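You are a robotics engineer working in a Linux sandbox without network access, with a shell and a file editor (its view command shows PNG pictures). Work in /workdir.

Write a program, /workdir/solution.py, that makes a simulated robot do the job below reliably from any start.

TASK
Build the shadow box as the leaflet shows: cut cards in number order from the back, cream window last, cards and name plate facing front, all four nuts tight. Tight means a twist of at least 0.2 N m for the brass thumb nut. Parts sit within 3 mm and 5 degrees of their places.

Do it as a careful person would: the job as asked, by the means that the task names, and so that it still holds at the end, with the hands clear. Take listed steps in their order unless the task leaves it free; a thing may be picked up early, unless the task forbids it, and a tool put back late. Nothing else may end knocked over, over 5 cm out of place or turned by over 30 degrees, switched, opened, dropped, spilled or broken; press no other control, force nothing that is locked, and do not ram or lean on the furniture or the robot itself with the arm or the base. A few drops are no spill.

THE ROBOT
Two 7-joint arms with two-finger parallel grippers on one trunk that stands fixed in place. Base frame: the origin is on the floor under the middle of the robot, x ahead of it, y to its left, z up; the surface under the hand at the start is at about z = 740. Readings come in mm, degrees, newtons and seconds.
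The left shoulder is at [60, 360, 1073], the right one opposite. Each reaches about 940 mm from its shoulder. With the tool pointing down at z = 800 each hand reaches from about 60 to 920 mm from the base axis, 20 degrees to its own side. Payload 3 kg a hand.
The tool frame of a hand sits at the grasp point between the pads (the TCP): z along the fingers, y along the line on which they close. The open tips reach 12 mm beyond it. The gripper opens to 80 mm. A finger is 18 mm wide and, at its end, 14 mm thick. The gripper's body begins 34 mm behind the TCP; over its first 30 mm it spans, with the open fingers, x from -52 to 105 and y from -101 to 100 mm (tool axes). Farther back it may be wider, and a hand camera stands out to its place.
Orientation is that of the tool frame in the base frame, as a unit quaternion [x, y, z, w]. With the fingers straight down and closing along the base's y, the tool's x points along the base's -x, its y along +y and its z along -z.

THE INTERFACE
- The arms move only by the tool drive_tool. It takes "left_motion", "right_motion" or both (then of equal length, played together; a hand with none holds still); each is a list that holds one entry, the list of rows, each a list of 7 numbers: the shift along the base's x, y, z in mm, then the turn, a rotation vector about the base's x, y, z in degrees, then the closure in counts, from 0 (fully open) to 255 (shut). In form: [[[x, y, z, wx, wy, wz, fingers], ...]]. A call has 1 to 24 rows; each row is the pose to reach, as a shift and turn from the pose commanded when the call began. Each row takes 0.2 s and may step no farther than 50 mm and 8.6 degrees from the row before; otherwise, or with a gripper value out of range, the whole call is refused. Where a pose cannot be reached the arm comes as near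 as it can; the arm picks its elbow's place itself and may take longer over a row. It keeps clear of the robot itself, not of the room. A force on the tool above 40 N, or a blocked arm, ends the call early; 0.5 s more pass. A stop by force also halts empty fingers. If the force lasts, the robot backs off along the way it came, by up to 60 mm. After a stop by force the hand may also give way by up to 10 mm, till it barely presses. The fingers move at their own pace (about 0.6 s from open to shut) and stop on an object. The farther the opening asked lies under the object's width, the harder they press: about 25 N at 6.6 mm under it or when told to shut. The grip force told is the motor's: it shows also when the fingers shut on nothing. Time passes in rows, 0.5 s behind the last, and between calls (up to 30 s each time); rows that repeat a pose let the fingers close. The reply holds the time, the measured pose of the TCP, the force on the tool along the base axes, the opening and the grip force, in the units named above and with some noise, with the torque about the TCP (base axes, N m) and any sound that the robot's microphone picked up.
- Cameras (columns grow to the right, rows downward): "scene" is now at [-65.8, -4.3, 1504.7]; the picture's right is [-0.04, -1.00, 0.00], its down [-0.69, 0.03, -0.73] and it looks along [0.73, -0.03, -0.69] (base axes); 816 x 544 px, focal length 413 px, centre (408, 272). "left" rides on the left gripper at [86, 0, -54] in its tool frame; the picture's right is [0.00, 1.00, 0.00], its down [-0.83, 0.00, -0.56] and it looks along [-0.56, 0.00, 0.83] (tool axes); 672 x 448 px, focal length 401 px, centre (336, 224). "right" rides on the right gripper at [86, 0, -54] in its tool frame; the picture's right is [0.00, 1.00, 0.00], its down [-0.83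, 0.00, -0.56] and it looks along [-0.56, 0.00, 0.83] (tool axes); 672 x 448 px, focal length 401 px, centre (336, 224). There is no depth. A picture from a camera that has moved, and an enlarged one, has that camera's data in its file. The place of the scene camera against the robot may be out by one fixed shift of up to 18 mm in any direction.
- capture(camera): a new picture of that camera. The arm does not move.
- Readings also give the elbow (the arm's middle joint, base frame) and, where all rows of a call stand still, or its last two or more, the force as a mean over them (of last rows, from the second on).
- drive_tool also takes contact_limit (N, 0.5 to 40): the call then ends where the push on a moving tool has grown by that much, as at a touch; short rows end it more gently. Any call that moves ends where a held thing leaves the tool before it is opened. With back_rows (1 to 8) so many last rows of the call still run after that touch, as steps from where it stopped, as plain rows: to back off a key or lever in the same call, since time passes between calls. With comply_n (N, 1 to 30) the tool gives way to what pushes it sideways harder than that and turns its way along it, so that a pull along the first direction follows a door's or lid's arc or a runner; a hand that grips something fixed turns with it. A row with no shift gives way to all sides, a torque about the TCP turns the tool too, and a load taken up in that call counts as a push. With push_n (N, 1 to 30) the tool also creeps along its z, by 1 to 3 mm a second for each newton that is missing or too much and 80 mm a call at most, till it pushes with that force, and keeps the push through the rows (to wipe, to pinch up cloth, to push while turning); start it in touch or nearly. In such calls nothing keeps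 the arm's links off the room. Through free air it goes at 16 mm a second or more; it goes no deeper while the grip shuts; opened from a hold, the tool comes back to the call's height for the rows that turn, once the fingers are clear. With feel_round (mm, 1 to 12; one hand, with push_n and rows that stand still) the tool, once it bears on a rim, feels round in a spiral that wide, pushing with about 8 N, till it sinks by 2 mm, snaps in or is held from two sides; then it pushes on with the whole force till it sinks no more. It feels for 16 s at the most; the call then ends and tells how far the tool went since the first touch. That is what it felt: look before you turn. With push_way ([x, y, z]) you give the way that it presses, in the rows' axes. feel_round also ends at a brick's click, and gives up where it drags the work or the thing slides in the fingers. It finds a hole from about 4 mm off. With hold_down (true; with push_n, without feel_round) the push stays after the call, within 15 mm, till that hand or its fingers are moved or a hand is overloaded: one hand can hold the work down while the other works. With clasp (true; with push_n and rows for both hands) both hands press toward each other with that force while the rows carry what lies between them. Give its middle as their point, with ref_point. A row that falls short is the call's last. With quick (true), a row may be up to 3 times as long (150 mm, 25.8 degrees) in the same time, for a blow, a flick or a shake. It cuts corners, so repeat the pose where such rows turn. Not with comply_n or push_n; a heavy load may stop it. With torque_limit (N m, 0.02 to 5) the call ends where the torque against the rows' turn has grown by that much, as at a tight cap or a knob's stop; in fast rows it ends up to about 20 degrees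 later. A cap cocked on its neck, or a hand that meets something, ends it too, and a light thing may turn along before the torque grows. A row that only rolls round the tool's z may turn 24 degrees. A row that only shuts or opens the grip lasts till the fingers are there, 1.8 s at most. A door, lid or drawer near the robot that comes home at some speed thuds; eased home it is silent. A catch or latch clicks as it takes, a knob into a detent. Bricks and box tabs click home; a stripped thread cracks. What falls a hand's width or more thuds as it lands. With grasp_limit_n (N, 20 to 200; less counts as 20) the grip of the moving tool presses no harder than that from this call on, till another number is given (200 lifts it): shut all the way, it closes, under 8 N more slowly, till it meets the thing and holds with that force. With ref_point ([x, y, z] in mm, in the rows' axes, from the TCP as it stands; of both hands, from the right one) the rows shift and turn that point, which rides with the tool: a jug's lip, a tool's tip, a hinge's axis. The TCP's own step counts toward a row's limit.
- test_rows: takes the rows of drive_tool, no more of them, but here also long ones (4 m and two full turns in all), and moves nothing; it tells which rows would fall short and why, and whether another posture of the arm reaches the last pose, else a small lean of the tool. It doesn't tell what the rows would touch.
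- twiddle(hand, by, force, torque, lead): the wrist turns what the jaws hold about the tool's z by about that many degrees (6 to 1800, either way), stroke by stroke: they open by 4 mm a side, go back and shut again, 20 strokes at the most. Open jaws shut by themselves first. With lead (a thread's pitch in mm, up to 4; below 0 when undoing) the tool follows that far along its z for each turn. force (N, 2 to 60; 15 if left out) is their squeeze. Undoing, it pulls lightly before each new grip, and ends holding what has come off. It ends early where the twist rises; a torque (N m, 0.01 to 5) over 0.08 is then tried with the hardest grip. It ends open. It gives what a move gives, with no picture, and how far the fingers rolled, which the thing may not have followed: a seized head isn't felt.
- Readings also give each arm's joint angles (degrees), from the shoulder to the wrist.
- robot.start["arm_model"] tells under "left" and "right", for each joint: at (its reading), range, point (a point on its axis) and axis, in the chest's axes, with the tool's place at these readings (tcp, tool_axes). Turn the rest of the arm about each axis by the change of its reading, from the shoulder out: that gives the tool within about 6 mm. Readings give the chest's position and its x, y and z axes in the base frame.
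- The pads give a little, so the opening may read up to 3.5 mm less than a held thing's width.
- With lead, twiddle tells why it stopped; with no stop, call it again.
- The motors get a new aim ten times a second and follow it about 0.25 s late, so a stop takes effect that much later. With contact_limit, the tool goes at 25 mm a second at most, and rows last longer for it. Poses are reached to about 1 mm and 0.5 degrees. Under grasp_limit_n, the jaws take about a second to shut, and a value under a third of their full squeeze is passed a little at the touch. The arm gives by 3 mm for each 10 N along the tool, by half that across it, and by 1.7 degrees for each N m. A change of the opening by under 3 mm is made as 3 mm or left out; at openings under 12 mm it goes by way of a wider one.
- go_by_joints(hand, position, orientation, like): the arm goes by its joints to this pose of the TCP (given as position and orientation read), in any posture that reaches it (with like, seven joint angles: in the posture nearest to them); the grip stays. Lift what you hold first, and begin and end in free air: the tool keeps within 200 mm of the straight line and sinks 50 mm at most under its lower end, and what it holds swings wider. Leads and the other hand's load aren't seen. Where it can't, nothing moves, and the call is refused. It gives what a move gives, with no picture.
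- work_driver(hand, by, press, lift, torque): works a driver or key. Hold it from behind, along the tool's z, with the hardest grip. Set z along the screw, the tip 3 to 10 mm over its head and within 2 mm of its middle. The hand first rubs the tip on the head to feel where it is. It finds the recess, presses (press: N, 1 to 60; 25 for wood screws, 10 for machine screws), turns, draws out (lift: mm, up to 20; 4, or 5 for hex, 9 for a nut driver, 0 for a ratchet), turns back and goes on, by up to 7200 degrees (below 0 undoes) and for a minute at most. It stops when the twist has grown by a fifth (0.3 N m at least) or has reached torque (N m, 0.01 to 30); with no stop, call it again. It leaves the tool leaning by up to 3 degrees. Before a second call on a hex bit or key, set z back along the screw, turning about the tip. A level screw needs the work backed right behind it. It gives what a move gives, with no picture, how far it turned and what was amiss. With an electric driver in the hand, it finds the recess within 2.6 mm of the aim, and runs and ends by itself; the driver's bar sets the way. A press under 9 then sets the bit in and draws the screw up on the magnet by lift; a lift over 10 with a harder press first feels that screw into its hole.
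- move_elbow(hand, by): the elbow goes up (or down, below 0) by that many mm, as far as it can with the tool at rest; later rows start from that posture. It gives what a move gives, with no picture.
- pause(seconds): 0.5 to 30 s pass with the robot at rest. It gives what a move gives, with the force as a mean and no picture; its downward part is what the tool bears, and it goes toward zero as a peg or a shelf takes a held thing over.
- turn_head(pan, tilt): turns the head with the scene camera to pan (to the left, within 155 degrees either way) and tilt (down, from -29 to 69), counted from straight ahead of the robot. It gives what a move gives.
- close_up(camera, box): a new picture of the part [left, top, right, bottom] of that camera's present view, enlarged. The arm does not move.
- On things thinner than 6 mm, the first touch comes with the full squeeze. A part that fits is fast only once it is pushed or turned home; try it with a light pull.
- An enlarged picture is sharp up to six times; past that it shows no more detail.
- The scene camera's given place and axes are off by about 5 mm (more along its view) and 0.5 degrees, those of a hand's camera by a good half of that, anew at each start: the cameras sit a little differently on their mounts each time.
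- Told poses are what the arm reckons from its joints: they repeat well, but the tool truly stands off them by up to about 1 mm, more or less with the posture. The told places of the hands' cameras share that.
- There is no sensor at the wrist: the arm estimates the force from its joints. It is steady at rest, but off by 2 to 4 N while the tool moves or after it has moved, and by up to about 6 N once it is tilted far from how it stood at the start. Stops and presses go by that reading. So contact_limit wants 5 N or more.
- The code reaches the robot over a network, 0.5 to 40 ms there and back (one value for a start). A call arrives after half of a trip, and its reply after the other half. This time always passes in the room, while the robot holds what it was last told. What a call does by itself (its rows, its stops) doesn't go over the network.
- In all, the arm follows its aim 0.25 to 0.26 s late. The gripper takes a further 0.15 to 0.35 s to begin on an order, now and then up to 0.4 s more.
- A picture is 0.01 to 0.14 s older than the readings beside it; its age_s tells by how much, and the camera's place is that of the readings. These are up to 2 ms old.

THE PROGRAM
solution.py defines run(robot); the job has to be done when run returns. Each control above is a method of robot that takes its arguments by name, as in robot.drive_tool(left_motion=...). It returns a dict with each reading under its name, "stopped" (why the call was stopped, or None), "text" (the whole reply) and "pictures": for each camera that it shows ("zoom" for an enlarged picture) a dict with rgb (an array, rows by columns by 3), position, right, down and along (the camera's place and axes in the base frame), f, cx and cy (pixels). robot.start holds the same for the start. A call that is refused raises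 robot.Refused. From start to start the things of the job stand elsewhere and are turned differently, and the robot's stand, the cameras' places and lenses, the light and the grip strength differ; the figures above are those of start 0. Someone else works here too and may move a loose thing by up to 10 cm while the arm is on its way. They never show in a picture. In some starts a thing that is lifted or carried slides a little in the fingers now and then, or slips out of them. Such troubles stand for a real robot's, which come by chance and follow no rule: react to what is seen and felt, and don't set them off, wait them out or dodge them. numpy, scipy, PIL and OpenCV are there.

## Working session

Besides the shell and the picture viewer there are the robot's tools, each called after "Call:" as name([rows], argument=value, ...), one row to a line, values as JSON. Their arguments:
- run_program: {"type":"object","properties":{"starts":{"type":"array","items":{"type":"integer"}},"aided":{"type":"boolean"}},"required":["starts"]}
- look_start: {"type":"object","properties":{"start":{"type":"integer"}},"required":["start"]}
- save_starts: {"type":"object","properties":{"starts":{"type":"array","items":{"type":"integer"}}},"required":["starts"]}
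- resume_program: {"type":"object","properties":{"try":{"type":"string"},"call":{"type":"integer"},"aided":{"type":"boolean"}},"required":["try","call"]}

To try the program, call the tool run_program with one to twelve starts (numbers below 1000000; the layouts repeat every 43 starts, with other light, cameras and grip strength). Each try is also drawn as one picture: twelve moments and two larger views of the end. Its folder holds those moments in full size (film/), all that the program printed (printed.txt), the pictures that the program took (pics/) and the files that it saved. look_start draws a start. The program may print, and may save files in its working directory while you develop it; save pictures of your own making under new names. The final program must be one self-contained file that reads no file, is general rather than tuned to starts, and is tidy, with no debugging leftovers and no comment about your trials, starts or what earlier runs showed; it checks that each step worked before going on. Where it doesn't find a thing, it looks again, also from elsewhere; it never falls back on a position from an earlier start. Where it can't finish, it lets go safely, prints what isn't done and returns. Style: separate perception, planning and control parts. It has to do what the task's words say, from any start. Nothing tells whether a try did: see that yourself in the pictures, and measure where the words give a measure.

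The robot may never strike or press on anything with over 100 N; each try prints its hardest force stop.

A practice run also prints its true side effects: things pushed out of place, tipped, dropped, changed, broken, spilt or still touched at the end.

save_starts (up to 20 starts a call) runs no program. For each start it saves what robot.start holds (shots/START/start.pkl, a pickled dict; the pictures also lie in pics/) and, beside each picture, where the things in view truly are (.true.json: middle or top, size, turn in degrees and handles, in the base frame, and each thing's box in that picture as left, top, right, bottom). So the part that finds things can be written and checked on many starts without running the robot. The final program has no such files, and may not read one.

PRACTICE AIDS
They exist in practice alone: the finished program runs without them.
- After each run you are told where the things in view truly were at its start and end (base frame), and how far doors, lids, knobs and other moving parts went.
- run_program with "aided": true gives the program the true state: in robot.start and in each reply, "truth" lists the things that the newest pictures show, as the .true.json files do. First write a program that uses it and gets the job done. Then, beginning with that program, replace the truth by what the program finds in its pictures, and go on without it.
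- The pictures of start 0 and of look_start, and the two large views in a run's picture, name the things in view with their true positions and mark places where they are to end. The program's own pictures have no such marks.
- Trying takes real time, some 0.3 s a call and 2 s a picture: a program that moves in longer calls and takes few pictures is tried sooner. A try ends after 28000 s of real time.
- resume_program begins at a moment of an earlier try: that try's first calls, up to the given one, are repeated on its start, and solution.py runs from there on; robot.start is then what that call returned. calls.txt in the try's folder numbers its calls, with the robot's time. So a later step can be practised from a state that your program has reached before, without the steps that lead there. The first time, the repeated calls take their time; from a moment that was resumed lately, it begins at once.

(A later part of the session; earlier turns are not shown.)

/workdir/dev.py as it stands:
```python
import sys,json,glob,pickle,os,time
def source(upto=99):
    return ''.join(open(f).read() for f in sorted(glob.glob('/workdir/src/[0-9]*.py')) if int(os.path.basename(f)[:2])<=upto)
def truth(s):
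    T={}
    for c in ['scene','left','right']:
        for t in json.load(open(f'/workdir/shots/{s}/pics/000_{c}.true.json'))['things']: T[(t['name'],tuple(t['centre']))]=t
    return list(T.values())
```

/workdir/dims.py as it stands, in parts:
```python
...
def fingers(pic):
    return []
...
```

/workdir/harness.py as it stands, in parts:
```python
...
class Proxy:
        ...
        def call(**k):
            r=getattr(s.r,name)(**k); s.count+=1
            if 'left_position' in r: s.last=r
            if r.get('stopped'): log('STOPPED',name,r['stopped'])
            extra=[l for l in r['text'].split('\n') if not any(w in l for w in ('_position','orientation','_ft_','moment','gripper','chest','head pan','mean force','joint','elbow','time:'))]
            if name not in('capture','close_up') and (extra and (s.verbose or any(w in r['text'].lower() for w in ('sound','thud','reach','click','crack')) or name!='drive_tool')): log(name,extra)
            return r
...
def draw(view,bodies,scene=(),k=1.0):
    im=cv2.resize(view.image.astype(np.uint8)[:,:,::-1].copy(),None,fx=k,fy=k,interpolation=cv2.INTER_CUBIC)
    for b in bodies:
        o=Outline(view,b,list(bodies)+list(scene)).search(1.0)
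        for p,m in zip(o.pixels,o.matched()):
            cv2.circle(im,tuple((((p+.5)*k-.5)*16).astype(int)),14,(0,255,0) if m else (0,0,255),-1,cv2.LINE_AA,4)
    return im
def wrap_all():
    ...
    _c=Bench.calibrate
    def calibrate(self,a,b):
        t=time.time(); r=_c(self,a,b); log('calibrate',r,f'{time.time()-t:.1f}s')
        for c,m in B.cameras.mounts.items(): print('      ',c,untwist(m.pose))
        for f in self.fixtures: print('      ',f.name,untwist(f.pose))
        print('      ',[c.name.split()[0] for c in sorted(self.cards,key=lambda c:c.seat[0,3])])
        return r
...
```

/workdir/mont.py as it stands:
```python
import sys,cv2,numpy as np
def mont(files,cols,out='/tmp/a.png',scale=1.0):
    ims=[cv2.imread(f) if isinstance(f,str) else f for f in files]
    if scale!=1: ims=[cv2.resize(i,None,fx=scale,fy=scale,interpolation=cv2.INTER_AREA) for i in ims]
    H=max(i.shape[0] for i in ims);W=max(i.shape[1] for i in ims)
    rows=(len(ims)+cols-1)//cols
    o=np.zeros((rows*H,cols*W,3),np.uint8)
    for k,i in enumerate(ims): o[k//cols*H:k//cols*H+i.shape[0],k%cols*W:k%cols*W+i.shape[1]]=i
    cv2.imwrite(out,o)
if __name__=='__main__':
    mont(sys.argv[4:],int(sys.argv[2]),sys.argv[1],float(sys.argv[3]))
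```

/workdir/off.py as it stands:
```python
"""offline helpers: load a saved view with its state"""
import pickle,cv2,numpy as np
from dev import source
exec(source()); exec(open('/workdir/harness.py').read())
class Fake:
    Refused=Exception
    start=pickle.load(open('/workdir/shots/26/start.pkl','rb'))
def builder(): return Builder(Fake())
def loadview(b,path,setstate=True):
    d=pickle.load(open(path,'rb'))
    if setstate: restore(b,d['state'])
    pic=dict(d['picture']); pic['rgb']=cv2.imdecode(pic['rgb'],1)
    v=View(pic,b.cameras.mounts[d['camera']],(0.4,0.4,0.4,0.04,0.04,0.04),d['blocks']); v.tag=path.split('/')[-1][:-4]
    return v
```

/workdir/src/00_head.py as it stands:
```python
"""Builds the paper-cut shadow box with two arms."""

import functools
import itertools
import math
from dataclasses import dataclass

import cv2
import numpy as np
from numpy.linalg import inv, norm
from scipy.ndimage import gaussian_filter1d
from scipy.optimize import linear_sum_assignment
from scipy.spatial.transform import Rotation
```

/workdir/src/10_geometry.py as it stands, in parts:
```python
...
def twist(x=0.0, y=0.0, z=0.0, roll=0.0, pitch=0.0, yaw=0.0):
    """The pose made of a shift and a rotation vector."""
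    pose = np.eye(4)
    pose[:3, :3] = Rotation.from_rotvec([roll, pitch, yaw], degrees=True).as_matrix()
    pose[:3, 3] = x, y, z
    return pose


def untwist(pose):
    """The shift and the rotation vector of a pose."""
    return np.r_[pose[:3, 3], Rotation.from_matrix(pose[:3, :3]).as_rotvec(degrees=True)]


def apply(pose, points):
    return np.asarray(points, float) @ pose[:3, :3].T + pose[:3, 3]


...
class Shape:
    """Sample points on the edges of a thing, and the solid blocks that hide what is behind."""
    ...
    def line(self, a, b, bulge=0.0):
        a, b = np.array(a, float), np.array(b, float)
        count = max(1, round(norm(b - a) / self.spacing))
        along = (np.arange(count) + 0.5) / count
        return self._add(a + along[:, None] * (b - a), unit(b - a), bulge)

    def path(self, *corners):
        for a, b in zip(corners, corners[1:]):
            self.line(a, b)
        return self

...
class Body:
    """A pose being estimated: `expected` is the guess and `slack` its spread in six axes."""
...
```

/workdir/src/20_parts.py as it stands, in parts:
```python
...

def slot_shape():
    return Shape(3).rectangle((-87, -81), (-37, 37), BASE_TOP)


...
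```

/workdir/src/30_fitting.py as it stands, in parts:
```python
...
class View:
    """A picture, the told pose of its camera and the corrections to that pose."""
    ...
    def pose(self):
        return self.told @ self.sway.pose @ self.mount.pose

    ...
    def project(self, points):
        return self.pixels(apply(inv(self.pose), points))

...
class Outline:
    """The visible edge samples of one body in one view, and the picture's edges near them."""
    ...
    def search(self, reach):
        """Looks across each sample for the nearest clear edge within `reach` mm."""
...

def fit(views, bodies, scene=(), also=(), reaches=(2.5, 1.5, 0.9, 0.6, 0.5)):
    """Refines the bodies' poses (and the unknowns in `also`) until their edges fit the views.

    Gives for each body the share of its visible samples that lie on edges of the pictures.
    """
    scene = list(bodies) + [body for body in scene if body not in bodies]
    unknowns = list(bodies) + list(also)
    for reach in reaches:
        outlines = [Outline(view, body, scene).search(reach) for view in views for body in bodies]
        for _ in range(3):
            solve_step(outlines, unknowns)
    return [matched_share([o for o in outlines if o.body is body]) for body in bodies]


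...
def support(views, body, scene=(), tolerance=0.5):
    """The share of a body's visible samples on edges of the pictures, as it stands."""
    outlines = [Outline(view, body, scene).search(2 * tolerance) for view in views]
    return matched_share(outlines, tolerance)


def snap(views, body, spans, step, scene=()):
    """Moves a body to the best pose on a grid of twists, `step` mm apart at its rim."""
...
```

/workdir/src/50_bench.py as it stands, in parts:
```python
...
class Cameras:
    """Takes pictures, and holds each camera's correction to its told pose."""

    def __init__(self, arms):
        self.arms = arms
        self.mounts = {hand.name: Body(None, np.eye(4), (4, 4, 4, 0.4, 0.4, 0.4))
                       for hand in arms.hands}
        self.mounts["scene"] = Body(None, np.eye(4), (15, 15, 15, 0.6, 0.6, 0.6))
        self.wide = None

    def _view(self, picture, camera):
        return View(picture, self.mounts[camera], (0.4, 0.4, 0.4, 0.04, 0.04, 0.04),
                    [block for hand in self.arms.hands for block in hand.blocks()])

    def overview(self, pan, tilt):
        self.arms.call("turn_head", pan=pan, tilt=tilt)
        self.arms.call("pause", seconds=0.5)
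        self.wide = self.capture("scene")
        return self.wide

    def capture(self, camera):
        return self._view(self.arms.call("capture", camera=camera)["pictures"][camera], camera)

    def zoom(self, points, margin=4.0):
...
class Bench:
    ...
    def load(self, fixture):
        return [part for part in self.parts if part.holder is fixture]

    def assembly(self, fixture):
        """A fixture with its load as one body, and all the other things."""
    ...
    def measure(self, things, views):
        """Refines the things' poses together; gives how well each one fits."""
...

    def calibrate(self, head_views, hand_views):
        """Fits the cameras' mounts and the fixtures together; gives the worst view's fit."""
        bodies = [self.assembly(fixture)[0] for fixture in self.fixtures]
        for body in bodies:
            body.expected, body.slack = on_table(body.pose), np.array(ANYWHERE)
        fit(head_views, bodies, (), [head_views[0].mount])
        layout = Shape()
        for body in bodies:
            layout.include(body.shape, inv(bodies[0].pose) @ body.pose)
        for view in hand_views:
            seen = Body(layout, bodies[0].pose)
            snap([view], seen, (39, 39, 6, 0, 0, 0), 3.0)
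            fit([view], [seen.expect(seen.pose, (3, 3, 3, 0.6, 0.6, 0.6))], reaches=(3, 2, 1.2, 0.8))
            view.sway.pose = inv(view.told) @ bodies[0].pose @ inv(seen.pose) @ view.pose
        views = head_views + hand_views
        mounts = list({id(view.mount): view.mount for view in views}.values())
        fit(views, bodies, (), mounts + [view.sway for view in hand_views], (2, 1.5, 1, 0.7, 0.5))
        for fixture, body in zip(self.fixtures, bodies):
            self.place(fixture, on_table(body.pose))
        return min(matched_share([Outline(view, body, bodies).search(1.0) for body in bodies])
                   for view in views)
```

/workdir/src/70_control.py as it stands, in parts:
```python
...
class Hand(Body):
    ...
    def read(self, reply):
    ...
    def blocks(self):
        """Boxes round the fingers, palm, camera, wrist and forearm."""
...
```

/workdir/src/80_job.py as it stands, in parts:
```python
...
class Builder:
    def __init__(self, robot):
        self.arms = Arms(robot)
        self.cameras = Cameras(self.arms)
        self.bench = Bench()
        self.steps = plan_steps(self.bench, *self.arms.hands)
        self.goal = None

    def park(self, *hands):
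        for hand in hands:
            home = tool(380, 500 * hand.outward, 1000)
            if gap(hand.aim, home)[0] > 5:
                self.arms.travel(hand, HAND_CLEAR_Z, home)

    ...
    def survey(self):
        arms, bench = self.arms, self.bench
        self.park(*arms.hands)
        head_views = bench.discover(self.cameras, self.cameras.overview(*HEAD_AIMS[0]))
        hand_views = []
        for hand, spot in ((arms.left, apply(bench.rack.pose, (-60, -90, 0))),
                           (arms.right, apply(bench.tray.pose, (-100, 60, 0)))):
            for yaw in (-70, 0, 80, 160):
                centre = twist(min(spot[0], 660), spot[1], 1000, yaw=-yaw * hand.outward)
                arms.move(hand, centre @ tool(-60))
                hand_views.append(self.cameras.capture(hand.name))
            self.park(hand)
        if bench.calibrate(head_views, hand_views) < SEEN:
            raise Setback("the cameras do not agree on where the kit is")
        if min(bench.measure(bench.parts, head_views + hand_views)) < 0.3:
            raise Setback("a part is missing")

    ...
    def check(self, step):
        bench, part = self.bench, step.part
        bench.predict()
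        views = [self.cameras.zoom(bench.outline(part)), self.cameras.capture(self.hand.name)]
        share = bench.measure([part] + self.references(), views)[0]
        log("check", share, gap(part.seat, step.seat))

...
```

```bash
cd /workdir && cat > t_fing.py <<'EOF'
from off import *
from scipy.optimize import least_squares
def shape(p):
    s=Shape(0.8)
    for k in (1,-1):
        A=(9,k*p[0],p[1]); B=(9,k*p[2],p[3]); C=(9,k*(p[0]-9),p[1]); D=(9-13,k*p[4],p[5])
        s.line(C,A).line(A,B).line(B,D)
    return s
NOM=np.eye(4); NOM[:3,:3]=np.column_stack([(0,1,0),(-0.8269,0,-0.5624),(-0.5624,0,0.8269)]); NOM[:3,3]=(86,0,-54.3)
views=[]
for s in range(40):
    st=pickle.load(open(f'shots/{s}/start.pkl','rb'))
    for c in('left','right'):
        v=View(st['pictures'][c],Body(None,np.eye(4)),None,[]); v.told=NOM; views.append(v)
p=np.array([49.6,9.0,49.6,-7.5,49.6,-7.5])
for it in range(4):
    tw=[];sh=[];outs=[]
    for v in views:
        b=Body(shape(p),np.eye(4))
        snap([v],b,(0,8,8,0,0,0),0.7) 
        b.slack=np.array((3,3,3,0.5,0.5,0.5)); 
        s,=fit([v],[b],reaches=(2.5,1.5,0.9,0.6,0.5))
        tw.append(untwist(b.pose)); sh.append(s); outs.append((v,b,Outline(v,b,[]).search(0.8)))
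    tw=np.array(tw); sh=np.array(sh); print(p,np.sort(sh)[:8],sh.mean(),'mean',tw.mean(0),'std',tw.std(0),'L',tw[::2].mean(0),'R',tw[1::2].mean(0))
    # refit the geometry with the mean twist removed
    m=twist(*tw[sh>0.6].mean(0))
    def res(q):
        r=[]
        for (v,b,o),s in zip(outs,sh):
            if s<0.6: continue
            idx=[np.argmin(norm(b.shape.points-x,axis=1)) for x in o.points] if not hasattr(o,'idx') else o.idx; o.idx=idx
            pts=sq(q)[idx]
            r.append((((v.project(apply(b.pose@inv(m),pts))-o.targets)*o.normals).sum(1))[o.found])
        return np.concatenate(r)
    base=shape(p).points; J=[]
    def pts_of(q):
        out=[]
        for k in (1,-1):
            f=lambda p:[np.array(x,float) for x in ((9,k*(p[0]-9),p[1]),(9,k*p[0],p[1]),(9,k*p[2],p[3]),(9-13,k*p[4],p[5]))]
            a0,a1=f(p),f(q)
            for i in range(3):
                n=max(1,round(norm(a0[i+1]-a0[i])/0.8)); t=((np.arange(n)+.5)/n)[:,None]; out.append(a1[i]+t*(a1[i+1]-a1[i]))
        return np.vstack(out)
    import functools
    sq=lambda q:_sq(tuple(q))
    _sq=functools.lru_cache(None)(lambda q:pts_of(np.array(q)))
    r=least_squares(lambda q:np.r_[res(q),(q[4]-q[2])*3],p,loss='soft_l1',f_scale=0.5); p=r.x; print('rms',np.sqrt(np.mean(r.fun**2)))
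ims=[draw(v,[b],k=2)[600:] for v,b,o in outs[:3]]+[draw(outs[i][0],[outs[i][1]],k=2)[600:] for i in np.argsort(sh)[:2]]
cv2.imwrite('/tmp/a.png',np.vstack(ims))
EOF
python3 t_fing.py
```

```text
[49.6  9.  49.6 -7.5 49.6 -7.5] [0.49 0.49 0.54 0.6  0.6  0.6  0.6  0.61] 0.75303447384588 mean [-0.   -0.26  1.72  0.04 -0.12  0.02] std [1.19 2.59 2.26 0.41 0.17 0.29] L [ 0.2  -0.42  2.35 -0.02 -0.07  0.02] R [-0.2  -0.1   1.09  0.1  -0.16  0.01]
rms 1.75259876258752
[49.69 10.81 49.86 -5.61 49.78 -5.18] [0.54 0.55 0.59 0.6  0.61 0.61 0.62 0.62] 0.7715715956266569 mean [ 0.04 -0.61 -0.23  0.01 -0.42 -0.09] std [1.36 2.69 2.31 0.3  0.26 0.4 ] L [ 0.21 -0.8   0.26 -0.04 -0.42 -0.03] R [-0.12 -0.42 -0.72  0.07 -0.42 -0.15]
rms 2.740388524081126
[49.99 10.7  50.32 -5.   49.75 -4.94] [0.59 0.61 0.61 0.64 0.64 0.64 0.64 0.66] 0.803292406677719 mean [ 0.28 -0.44 -0.58  0.11 -0.18 -0.22] std [1.05 2.2  2.35 0.34 0.27 0.6 ] L [ 0.11 -0.88  0.12  0.1  -0.23 -0.32] R [ 0.45  0.01 -1.28  0.13 -0.13 -0.13]
rms 1.9661449207138342
[50.17 10.3  50.38 -5.11 49.45 -5.41] [0.59 0.6  0.63 0.63 0.64 0.66 0.66 0.68] 0.8154278195732377 mean [ 0.15 -0.66 -0.41  0.07 -0.24 -0.17] std [1.01 2.05 2.37 0.35 0.27 0.69] L [-0.12 -0.95  0.33  0.06 -0.23 -0.2 ] R [ 0.42 -0.37 -1.16  0.08 -0.25 -0.13]
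rms 2.5218638353369665
```

View /tmp/a.png

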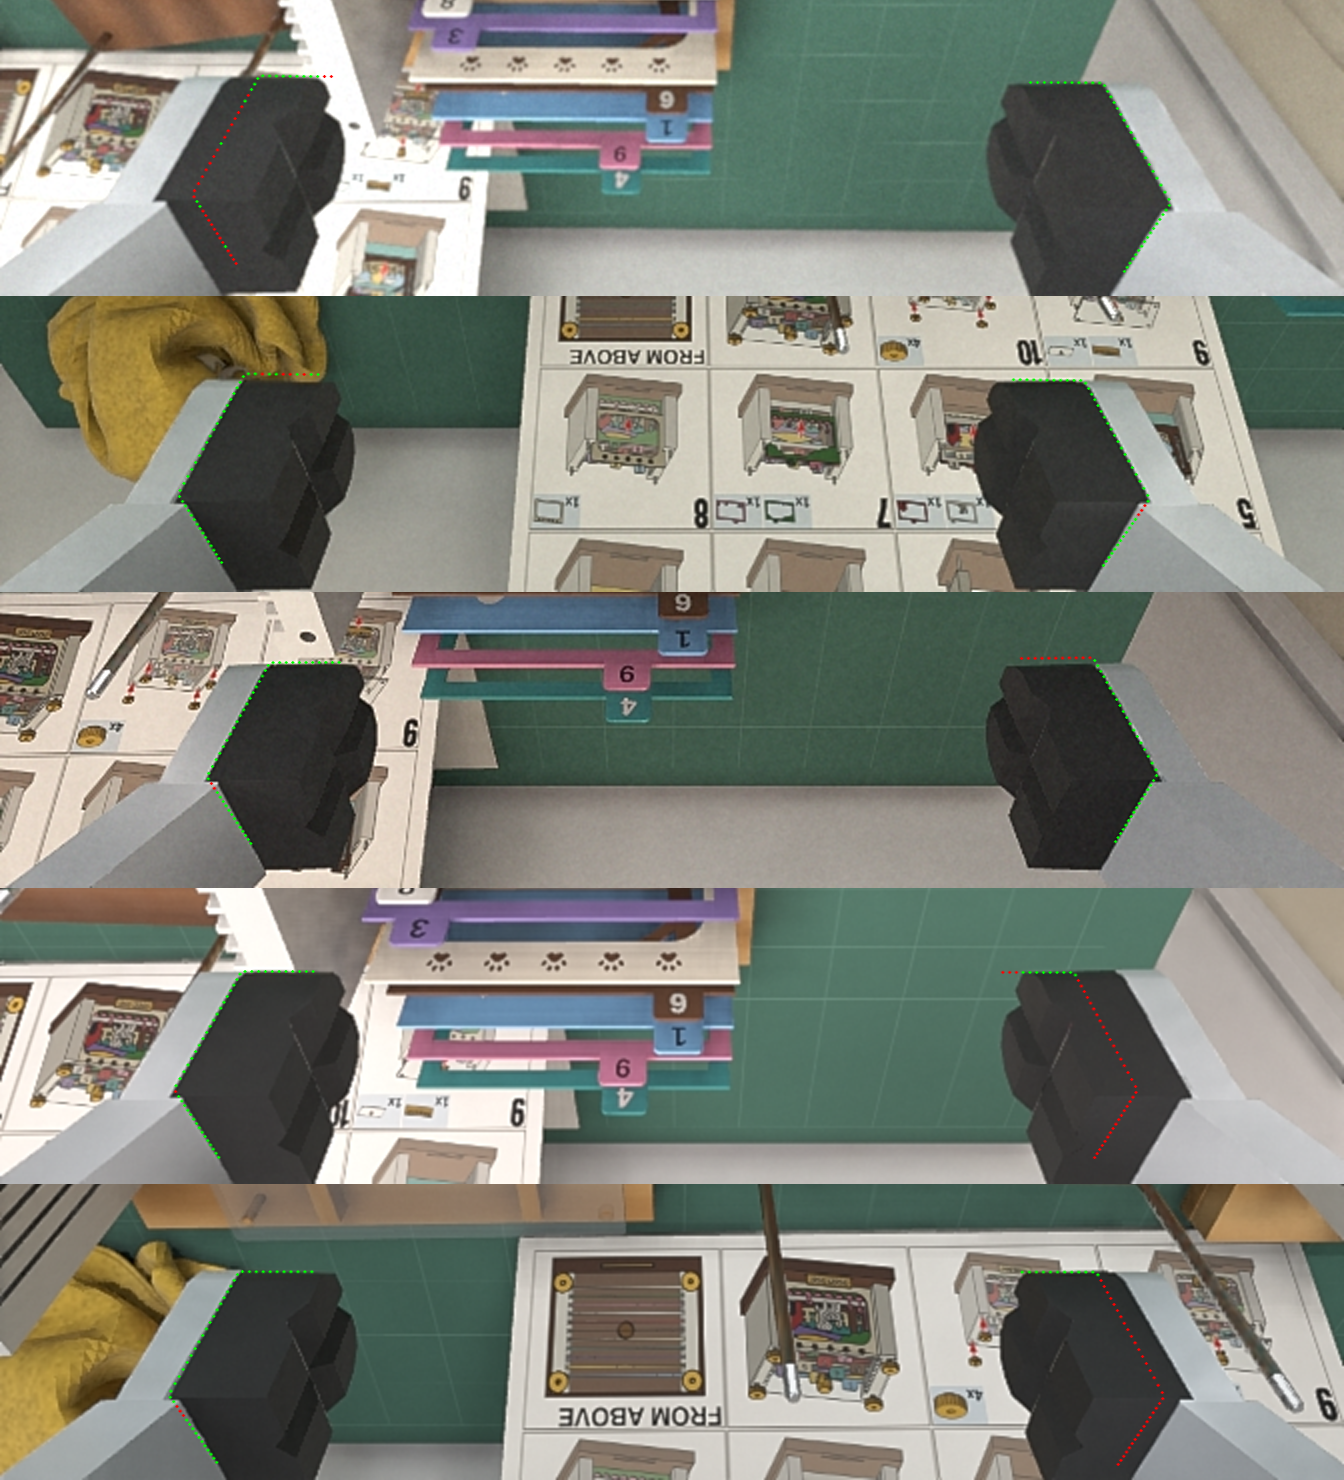

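```bash
cd /workdir && sed -i 's/snap(\[v\],b,(0,8,8,0,0,0),0.7) /snap([v],b,(9,7,8,0,0,0),0.8)/; s/p=np.array(\[49.6,9.0,49.6,-7.5,49.6,-7.5\])/p=np.array([50,10.5,50.2,-5.3,50.2,-5.3])/; s/range(4):/range(3):/; s/reaches=(2.5,1.5,0.9,0.6,0.5))$/reaches=(1.5,0.9,0.6,0.5))/; s/b.slack=np.array((3,3,3,0.5,0.5,0.5)); /b.slack=np.array((5,5,5,0.5,0.5,0.5))/' t_fing.py && time python3 t_fing.py
```

```text
[50.  10.5 50.2 -5.3 50.2 -5.3] [0.72 0.72 0.74 0.74 0.76 0.76 0.76 0.76] 0.8517311936992952 mean [-1.11  0.14  1.3  -0.05  0.07 -0.  ] std [2.28 1.6  3.06 0.24 0.15 0.34] L [-0.91 -0.09  1.69 -0.07  0.15 -0.03] R [-1.32  0.37  0.92 -0.03 -0.    0.02]
rms 1.0239445931647333
[49.25 10.82 49.5  -4.85 50.12 -4.  ] [0.67 0.67 0.72 0.72 0.73 0.73 0.73 0.74] 0.8474343572955654 mean [-0.04  0.15  0.01 -0.02 -0.16 -0.02] std [2.29 1.61 2.98 0.28 0.16 0.4 ] L [ 0.13 -0.08  0.39 -0.05 -0.12 -0.07] R [-0.21  0.39 -0.38  0.01 -0.19  0.03]
rms 1.0183092687527928
[49.2  10.74 49.48 -4.9  49.89 -4.23] [0.71 0.72 0.73 0.74 0.74 0.74 0.74 0.76] 0.8503794818047516 mean [ 0.07  0.15 -0.02 -0.06 -0.14  0.02] std [2.25 1.56 3.   0.25 0.17 0.42] L [ 0.27 -0.07  0.37 -0.09 -0.09  0.01] R [-0.14  0.37 -0.42 -0.03 -0.18  0.04]
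rms 1.0383144550429566
real	0m19.448s
user	0m17.604s
sys	0m2.548s
```

View /tmp/a.png

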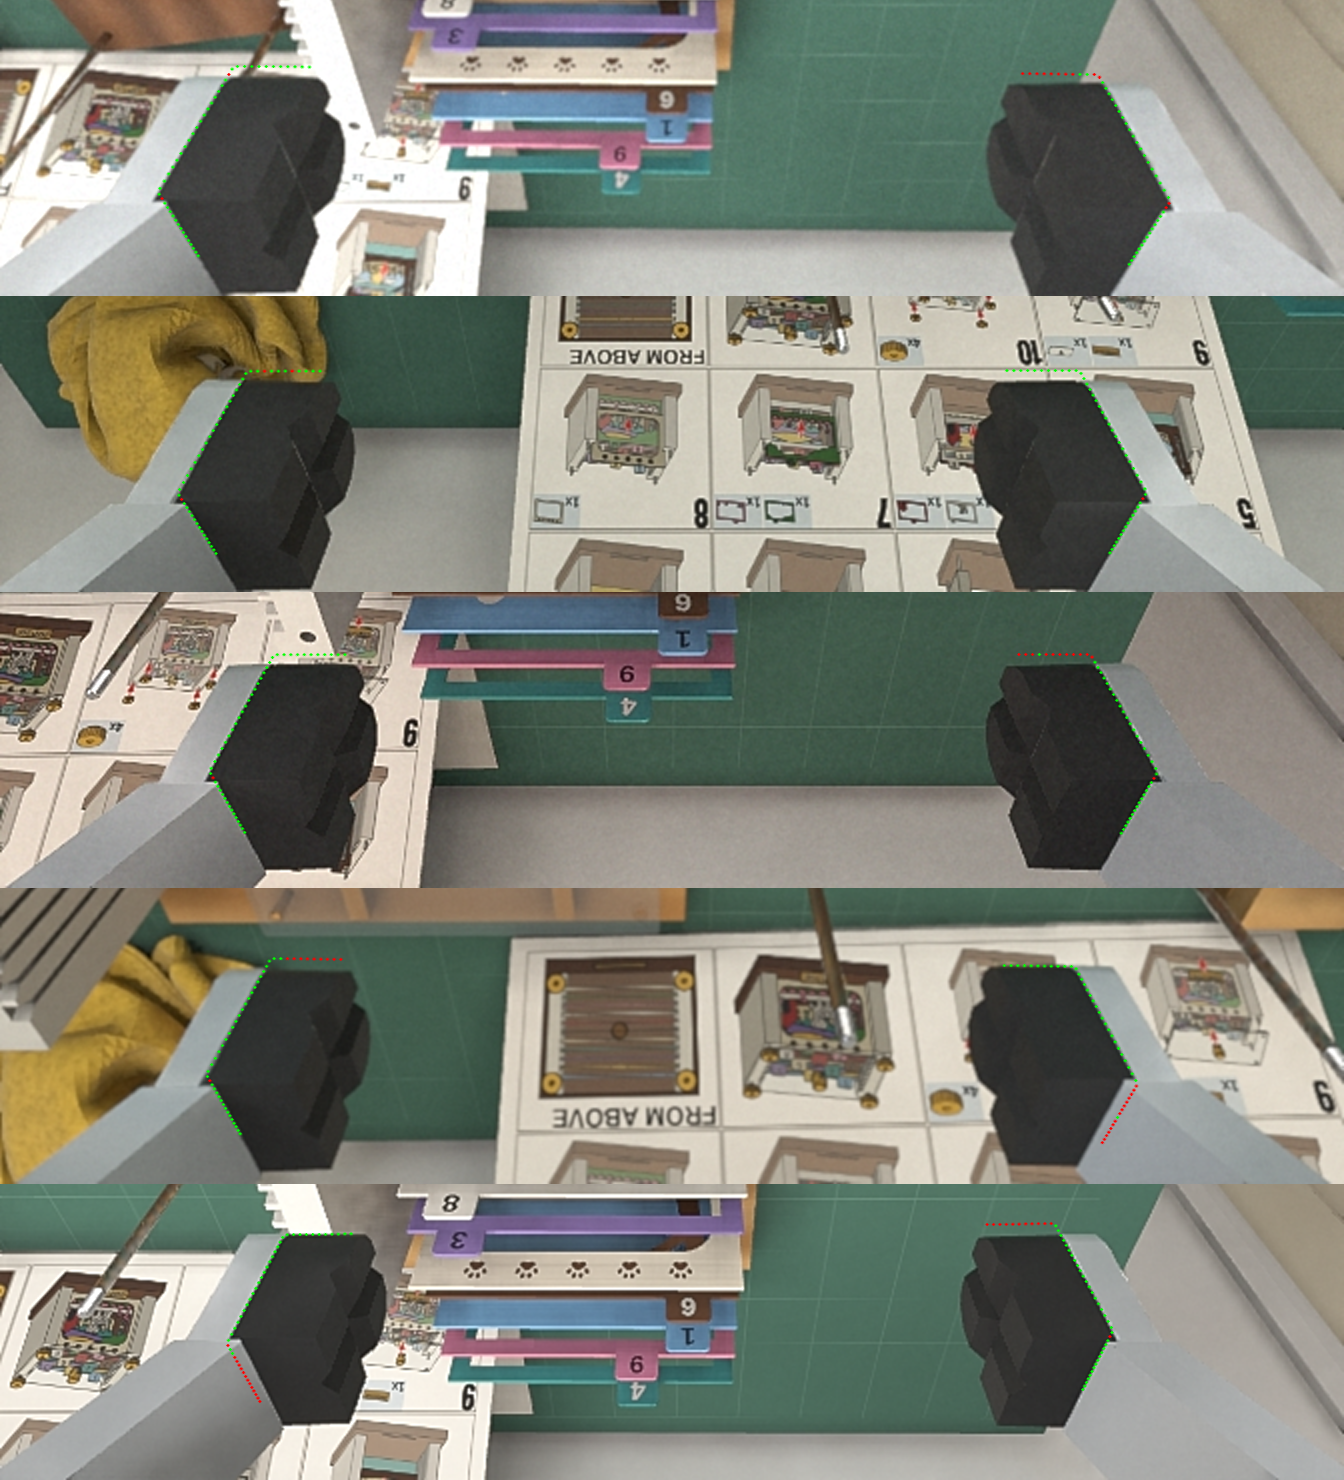

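```bash
cd /workdir && sed -i 's/p=np.array(\[50,10.5,50.2,-5.3,50.2,-5.3\])/p=np.array([49.2,9.3,49.5,-5.3,49.6,-5.0])/; s/range(3):$/range(3):/; s/,(q\[4\]-q\[2\])\*3\]/]/' t_fing.py && time python3 t_fing.py
```

```text
[49.2  9.3 49.5 -5.3 49.6 -5. ] [0.8  0.82 0.83 0.84 0.84 0.84 0.86 0.86] 0.9358827328751396 mean [-0.02  0.18  0.48 -0.01 -0.04  0.1 ] std [2.22 1.57 3.01 0.23 0.13 0.38] L [ 0.17 -0.09  0.84 -0.09 -0.   -0.04] R [-0.21  0.44  0.12  0.08 -0.09  0.25]
rms 0.8876892409275535
[49.29  9.42 49.5  -4.85 49.25 -4.8 ] [0.95 0.96 0.96 0.96 0.96 0.97 0.97 0.97] 0.9801720271814748 mean [-0.04  0.11 -0.01 -0.09 -0.23 -0.09] std [2.26 1.52 2.96 0.19 0.13 0.18] L [ 0.16 -0.09  0.35 -0.1  -0.19 -0.04] R [-0.25  0.31 -0.37 -0.08 -0.27 -0.14]
rms 0.7454444492923404
[49.3   9.31 49.48 -4.87 48.65 -5.4 ] [0.95 0.96 0.96 0.96 0.97 0.97 0.97 0.97] 0.9823256549736813 mean [ 0.    0.11  0.01 -0.09 -0.29 -0.1 ] std [2.26 1.53 2.94 0.17 0.15 0.16] L [ 0.21 -0.09  0.37 -0.1  -0.25 -0.05] R [-0.2   0.31 -0.35 -0.08 -0.34 -0.15]
rms 0.7283820650928292
real	0m19.028s
user	0m17.252s
sys	0m2.478s
```

View /tmp/a.png

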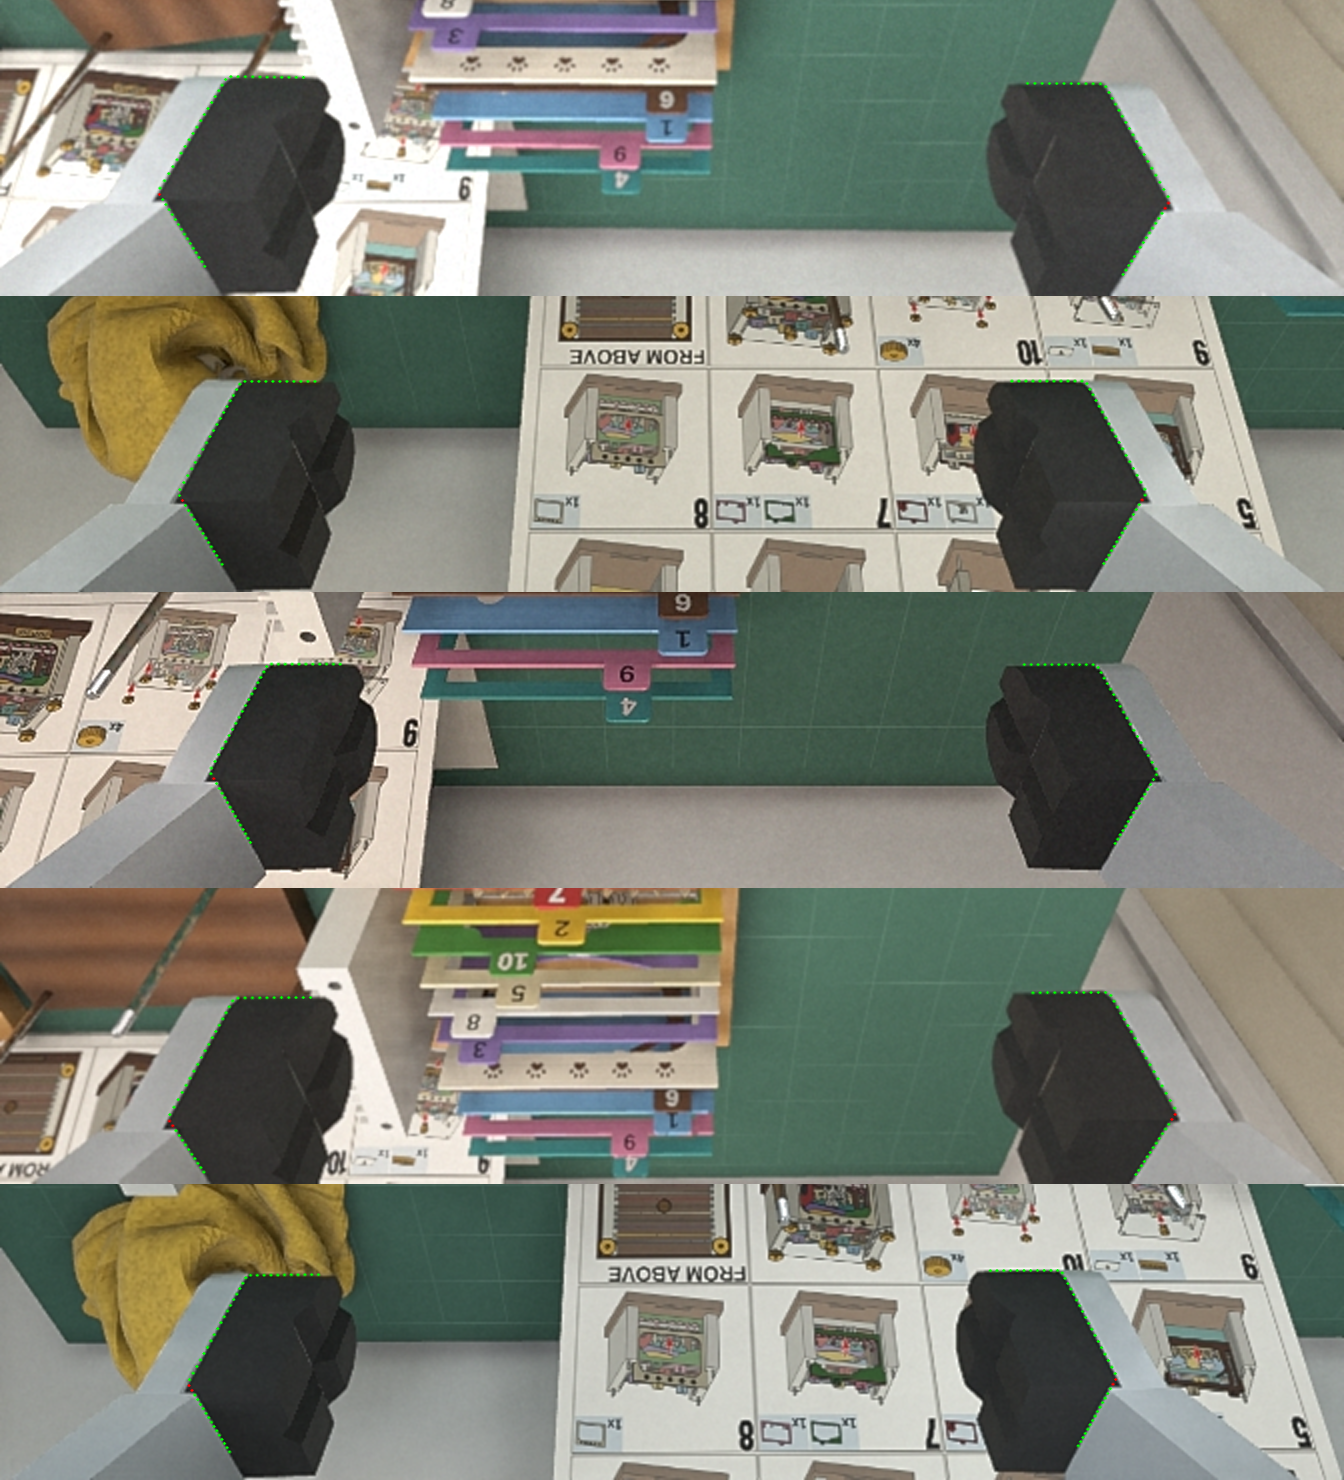

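```bash
cd /workdir && python3 - <<'EOF'
p='src/00_head.py'; s=open(p).read()
s=s.replace("import functools\n","import copy\nimport functools\n"); open(p,'w').write(s)

p='src/20_parts.py'; s=open(p).read()
s=s.replace('''def slot_shape():''','''def pads_shape():
    """The black pads of the fully open fingers, in the tool frame."""
    shape = Shape(0.8)
    for side in (1, -1):
        shape.path((9, side * 40.3, 9.3), (9, side * 49.3, 9.3), (9, side * 49.5, -4.9),
                   (-4, side * 49, -5))
    return shape


def slot_shape():''')
open(p,'w').write(s)

p='src/30_fitting.py'; s=open(p).read()
s=s.replace('''def fit(views, bodies, scene=(), also=(), reaches=(2.5, 1.5, 0.9, 0.6, 0.5)):
    """Refines the bodies' poses (and the unknowns in `also`) until their edges fit the views.

    Gives for each body the share of its visible samples that lie on edges of the pictures.
''','''def fit(views, bodies, scene=(), also=(), reaches=(2.5, 1.5, 0.9, 0.6, 0.5), known=()):
    """Refines the bodies' poses (and the unknowns in `also`) until their edges fit the views.

    `known` holds further pairs of a view and a body whose pose is certain. Gives for each body
    the share of its visible samples that lie on edges of the pictures.
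''')
s=s.replace('''        outlines = [Outline(view, body, scene).search(reach) for view in views for body in bodies]
        for _''','''        outlines = [Outline(view, body, scene).search(reach) for view in views for body in bodies]
        outlines += [Outline(view, body, ()).search(reach) for view, body in known]
        for _''')
open(p,'w').write(s)

p='src/50_bench.py'; s=open(p).read()
s=s.replace('''        self.wide = None

    def _view(self, picture, camera):
        return View(picture, self.mounts[camera], (0.4, 0.4, 0.4, 0.04, 0.04, 0.04),
                    [block for hand in self.arms.hands for block in hand.blocks()])
''','''        self.wide = None
        self.on_hand = {hand: inv(hand.pose) @ self._view(pictures[hand.name], hand.name).told
                        for hand in arms.hands}

    def _view(self, picture, camera):
        return View(picture, self.mounts[camera], (0.4, 0.4, 0.4, 0.04, 0.04, 0.04),
                    [block for hand in self.arms.hands for block in hand.blocks()])

    def _capture(self, camera):
        return self._view(self.arms.call("capture", camera=camera)["pictures"][camera], camera)
''')
s=s.replace("    def __init__(self, arms):\n        self.arms = arms\n        self.mounts","    def __init__(self, arms, pictures):\n        self.arms = arms\n        self.mounts")
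s=s.replace('''        self.wide = self.capture("scene")
        return self.wide

    def capture(self, camera):
        return self._view(self.arms.call("capture", camera=camera)["pictures"][camera], camera)
''','''        self.wide = self._capture("scene")
        return self.wide

    def capture(self, hand):
        """A hand camera's picture, with the camera's place reckoned from that of the fingers."""
        view = self._capture(hand.name)
        view.told[:3, 3] += hand.pose[:3, 3] - (view.told @ inv(self.on_hand[hand]))[:3, 3]
        return view

    def sight_pads(self, hand, views):
        """Pairs the views, set in the tool frame, with the open pads, and lines the camera up."""
        pads = Body(pads_shape(), np.eye(4))
        views = [copy.copy(view) for view in views]
        for view in views:
            view.told, view.sway, view.blocks = self.on_hand[hand], Body(None, np.eye(4)), []
        seen = Body(pads.shape, pads.pose)
        snap(views, seen, (9, 7, 9, 0, 0, 0), 0.8)
        view.mount.pose = inv(view.told) @ inv(seen.pose) @ view.pose
        return [(view, pads) for view in views]
''')
s=s.replace("def calibrate(self, head_views, hand_views):","def calibrate(self, head_views, hand_views, pads):")
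s=s.replace("""        fit(views, bodies, (), mounts + [view.sway for view in hand_views], (2, 1.5, 1, 0.7, 0.5))""","""        fit(views, bodies, (), mounts + [view.sway for view in hand_views],
            (2, 1.5, 1, 0.7, 0.5), pads)""")
open(p,'w').write(s)

p='src/80_job.py'; s=open(p).read()
s=s.replace("Cameras(self.arms)",'Cameras(self.arms, robot.start["pictures"])').replace("capture(hand.name)","capture(hand)").replace("capture(self.hand.name)","capture(self.hand)")
s=s.replace("        hand_views = []\n","        hand_views, pads = [], []\n")
s=s.replace("            self.park(hand)\n        if bench.calibrate(head_views, hand_views)","            pads += self.cameras.sight_pads(hand, hand_views[-4:])\n            self.park(hand)\n        if bench.calibrate(head_views, hand_views, pads)")
open(p,'w').write(s)

p='harness.py'; s=open(p).read()
s=s.replace("def calibrate(self,a,b):\n        t=time.time(); r=_c(self,a,b);","def calibrate(self,a,b,c):\n        t=time.time(); r=_c(self,a,b,c); print('      pads',[round(support([v],x),2) for v,x in c],'sways',*[untwist(v.sway.pose)[:3] for v in b]);")
open(p,'w').write(s)

p='off.py'; s=open(p).read()
s=s.replace("    return v\n","""    if d['camera']!='scene':
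        h=getattr(b.arms,d['camera']); v.hand=h
        v.told[:3,3]+=d['state']['hands'][h.name][2][:3,3]-(v.told@inv(b.cameras.on_hand[h]))[:3,3]
    return v
""").replace("def builder(): return Builder(Fake())","def builder(s=26):\n    f=Fake(); f.start=pickle.load(open(f'/workdir/shots/{s}/start.pkl','rb')); return Builder(f)")
open(p,'w').write(s)
EOF
cat > t_cal.py <<'EOF'
from off import *
import glob
b=builder(26); B=b.bench
fs=sorted(glob.glob('runs/010_start26/v/*.pkl'))
head=[loadview(b,f,False) for f in fs[1:4]]
hand=[loadview(b,f) for f in fs[4:12]]
print([v.tag for v in head+hand])
pads=b.cameras.sight_pads(b.arms.left,hand[:4])+b.cameras.sight_pads(b.arms.right,hand[4:])
for c,m in b.cameras.mounts.items(): print(c,untwist(m.pose))
print(B.calibrate(head,hand,pads))
for c,m in b.cameras.mounts.items(): print(c,untwist(m.pose))
for f in B.fixtures: print(f.name,untwist(f.pose))
print([round(support([v],x),2) for v,x in pads])
for v in hand: print(v.tag,(v.pose-v.told@v.mount.pose)[:3,3],untwist(v.sway.pose)[3:],[round(support([v],B.assembly(f)[0],B.assembly(f)[1]),2) for f in B.fixtures])
print(np.array(B.measure(B.parts,head+hand)))
import harness_state if False else None
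EOF
sed -i '$d' t_cal.py; cat >> t_cal.py <<'EOF'
s=pickle.load(open('runs/012_start26/mark_s4.pkl','rb')); s['mounts']={c:m.pose for c,m in b.cameras.mounts.items()}; pickle.dump(s,open('runs/012_start26/mark_s4b.pkl','wb'))
EOF
python3 t_cal.py
```

```text
['0006_scene', '0007_scene', '0008_scene', '0010_left', '0012_left', '0014_left', '0016_left', '0019_right', '0021_right', '0023_right', '0025_right']
left [-1.6  -0.66 -0.45 -0.   -0.   -0.  ]
right [-1.6  -1.14  3.1  -0.    0.    0.  ]
scene [0. 0. 0. 0. 0. 0.]
0.5145131086142322
left [-1.36 -0.6   0.35 -0.11 -0.03  0.31]
right [-1.08 -0.9   3.38 -0.05 -0.16 -0.1 ]
scene [ 2.39  7.4  10.58 -0.11  0.55 -0.32]
base [ 665.45 -212.19  740.      0.      0.    -81.04]
rack [666.83  86.76 740.     0.     0.    -0.03]
tray [ 713.03 -438.1   740.      0.      0.     -0.05]
[np.float64(1.0), np.float64(0.88), np.float64(1.0), np.float64(0.99), np.float64(1.0), np.float64(0.99), np.float64(0.99), np.float64(0.99)]
0010_left [ 0.6   0.1  -0.28] [-0.09 -0.09  0.11] [np.float64(0.95), np.float64(0.63), np.float64(0.0)]
0012_left [ 1.48  0.48 -0.46] [ 0.04 -0.12  0.01] [np.float64(0.8), np.float64(0.78), np.float64(0.81)]
0014_left [-1.9  -0.6   0.23] [ 0.01  0.2  -0.16] [np.float64(0.66), np.float64(0.46), np.float64(0.61)]
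0016_left [ 0.43 -0.5  -0.41] [ 0.02 -0.03  0.02] [np.float64(0.79), np.float64(0.67), np.float64(0.77)]
0019_right [-0.03 -0.11  0.23] [0.01 0.01 0.  ] [np.float64(0.93), np.float64(0.0), np.float64(0.89)]
0021_right [-0.12  0.13  0.07] [-0.02 -0.01 -0.  ] [np.float64(0.94), np.float64(0.4), np.float64(0.91)]
0023_right [-0.28  0.53  0.46] [ 0.02 -0.   -0.  ] [np.float64(0.83), np.float64(0.78), np.float64(0.89)]
0025_right [-0.17 -0.01  0.01] [-0.04  0.   -0.02] [np.float64(0.95), np.float64(0.66), np.float64(0.89)]
[0.86 0.98 0.75 0.73 0.74 0.84 0.74 0.68 0.72 0.74 0.72 0.73 0.73 0.94 0.89 0.38 0.89 0.93 0.92]
```

```bash
cd /workdir && cat >> t_cal.py <<'EOF'
bodies=[B.assembly(f)[0] for f in B.fixtures]
ims=[]
for v in hand:
    v.sway=Body(None,np.eye(4),(3,3,3,.5,.5,.5))
    for b_ in bodies: b_.slack=np.full(6,1e-3)
    sh=fit([v],bodies,(),[v.sway],(4,3,2,1.5,1,.7,.5))
    d=v.pose@inv(v.told@v.mount.pose)
    tcp=(v.told@inv(b.cameras.on_hand[v.hand]))[:3,3]
    print(v.tag,np.array(sh),'tcp shift',apply(d,tcp)-tcp,'rot',untwist(d)[3:],tcp)
    ims.append(draw(v,bodies,k=1.2))
from mont import mont
mont(ims[:4],2)
EOF
python3 t_cal.py | tail -8; cat runs/010_start26/pics/01[2479]_left.json; sed -n 8,18p runs/010_start26/calls.txt
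```

```text
0010_left [0.95 0.67 0.  ] tcp shift [ 1.84  0.63 -0.27] rot [-0.08  0.18 -0.06] [585.4 -47.5 999.5]
0012_left [0.77 0.8  0.69] tcp shift [ 1.91  0.16 -0.08] rot [-0.07  0.15 -0.11] [546.6   9.6 999.8]
0014_left [0.81 0.59 0.61] tcp shift [ 0.61 -0.51 -0.11] rot [ 0.   -0.07 -0.02] [ 595.7   68.3 1000.4]
0016_left [0.79 0.69 0.65] tcp shift [ 0.57 -0.71 -0.62] rot [ 0.06  0.02 -0.03] [ 662.6   30.1 1000.4]
0019_right [0.92 0.   0.88] tcp shift [-0.   -0.    0.34] rot [-0.02 -0.01  0.02] [ 594.  -308.3 1000.1]
0021_right [0.93 0.37 0.91] tcp shift [0.11 0.35 0.27] rot [-0.07  0.01  0.01] [ 554.4 -365.  1000.1]
0023_right [0.83 0.8  0.93] tcp shift [-0.01  0.66  0.45] rot [-0.06  0.02  0.03] [ 603.7 -424.7 1000.2]
0025_right [0.96 0.66 0.9 ] tcp shift [-0.15 -0.06 -0.05] rot [0.03 0.04 0.02] [ 670.8 -385.3  999.9]
{"position": [556.9, -127.9, 1053.2], "right": [-0.94, 0.341, -0.0035], "down": [0.2802, 0.7779, 0.5625], "along": [0.1945, 0.5278, -0.8268], "f": 401.4, "cx": 336.0, "cy": 224.0, "age_s": 0.026}{"position": [461.3, 10.5, 1053.3], "right": [0.0003, 1.0, -0.0032], "down": [0.8251, 0.0016, 0.565], "along": [0.565, -0.0029, -0.8251], "f": 401.4, "cx": 336.0, "cy": 224.0, "age_s": 0.04}{"position": [581.6, 154.1, 1054.0], "right": [0.9851, 0.1718, 0.0035], "down": [0.14, -0.8141, 0.5635], "along": [0.0997, -0.5547, -0.8261], "f": 401.4, "cx": 336.0, "cy": 224.0, "age_s": 0.055}{"position": [744.7, 60.1, 1053.8], "right": [0.3398, -0.9406, 0.0054], "down": [-0.777, -0.2774, 0.565], "along": [-0.5298, -0.1962, -0.8251], "f": 401.4, "cx": 336.0, "cy": 224.0, "age_s": 0.027}8 9.2 s close_up
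9 15.7 s drive_tool
10 15.8 s capture
11 18.7 s drive_tool
12 18.7 s capture
13 21.9 s drive_tool
14 21.9 s capture
15 25.0 s drive_tool
16 25.1 s capture
17 30.4 s drive_tool
18 33.3 s drive_tool
```

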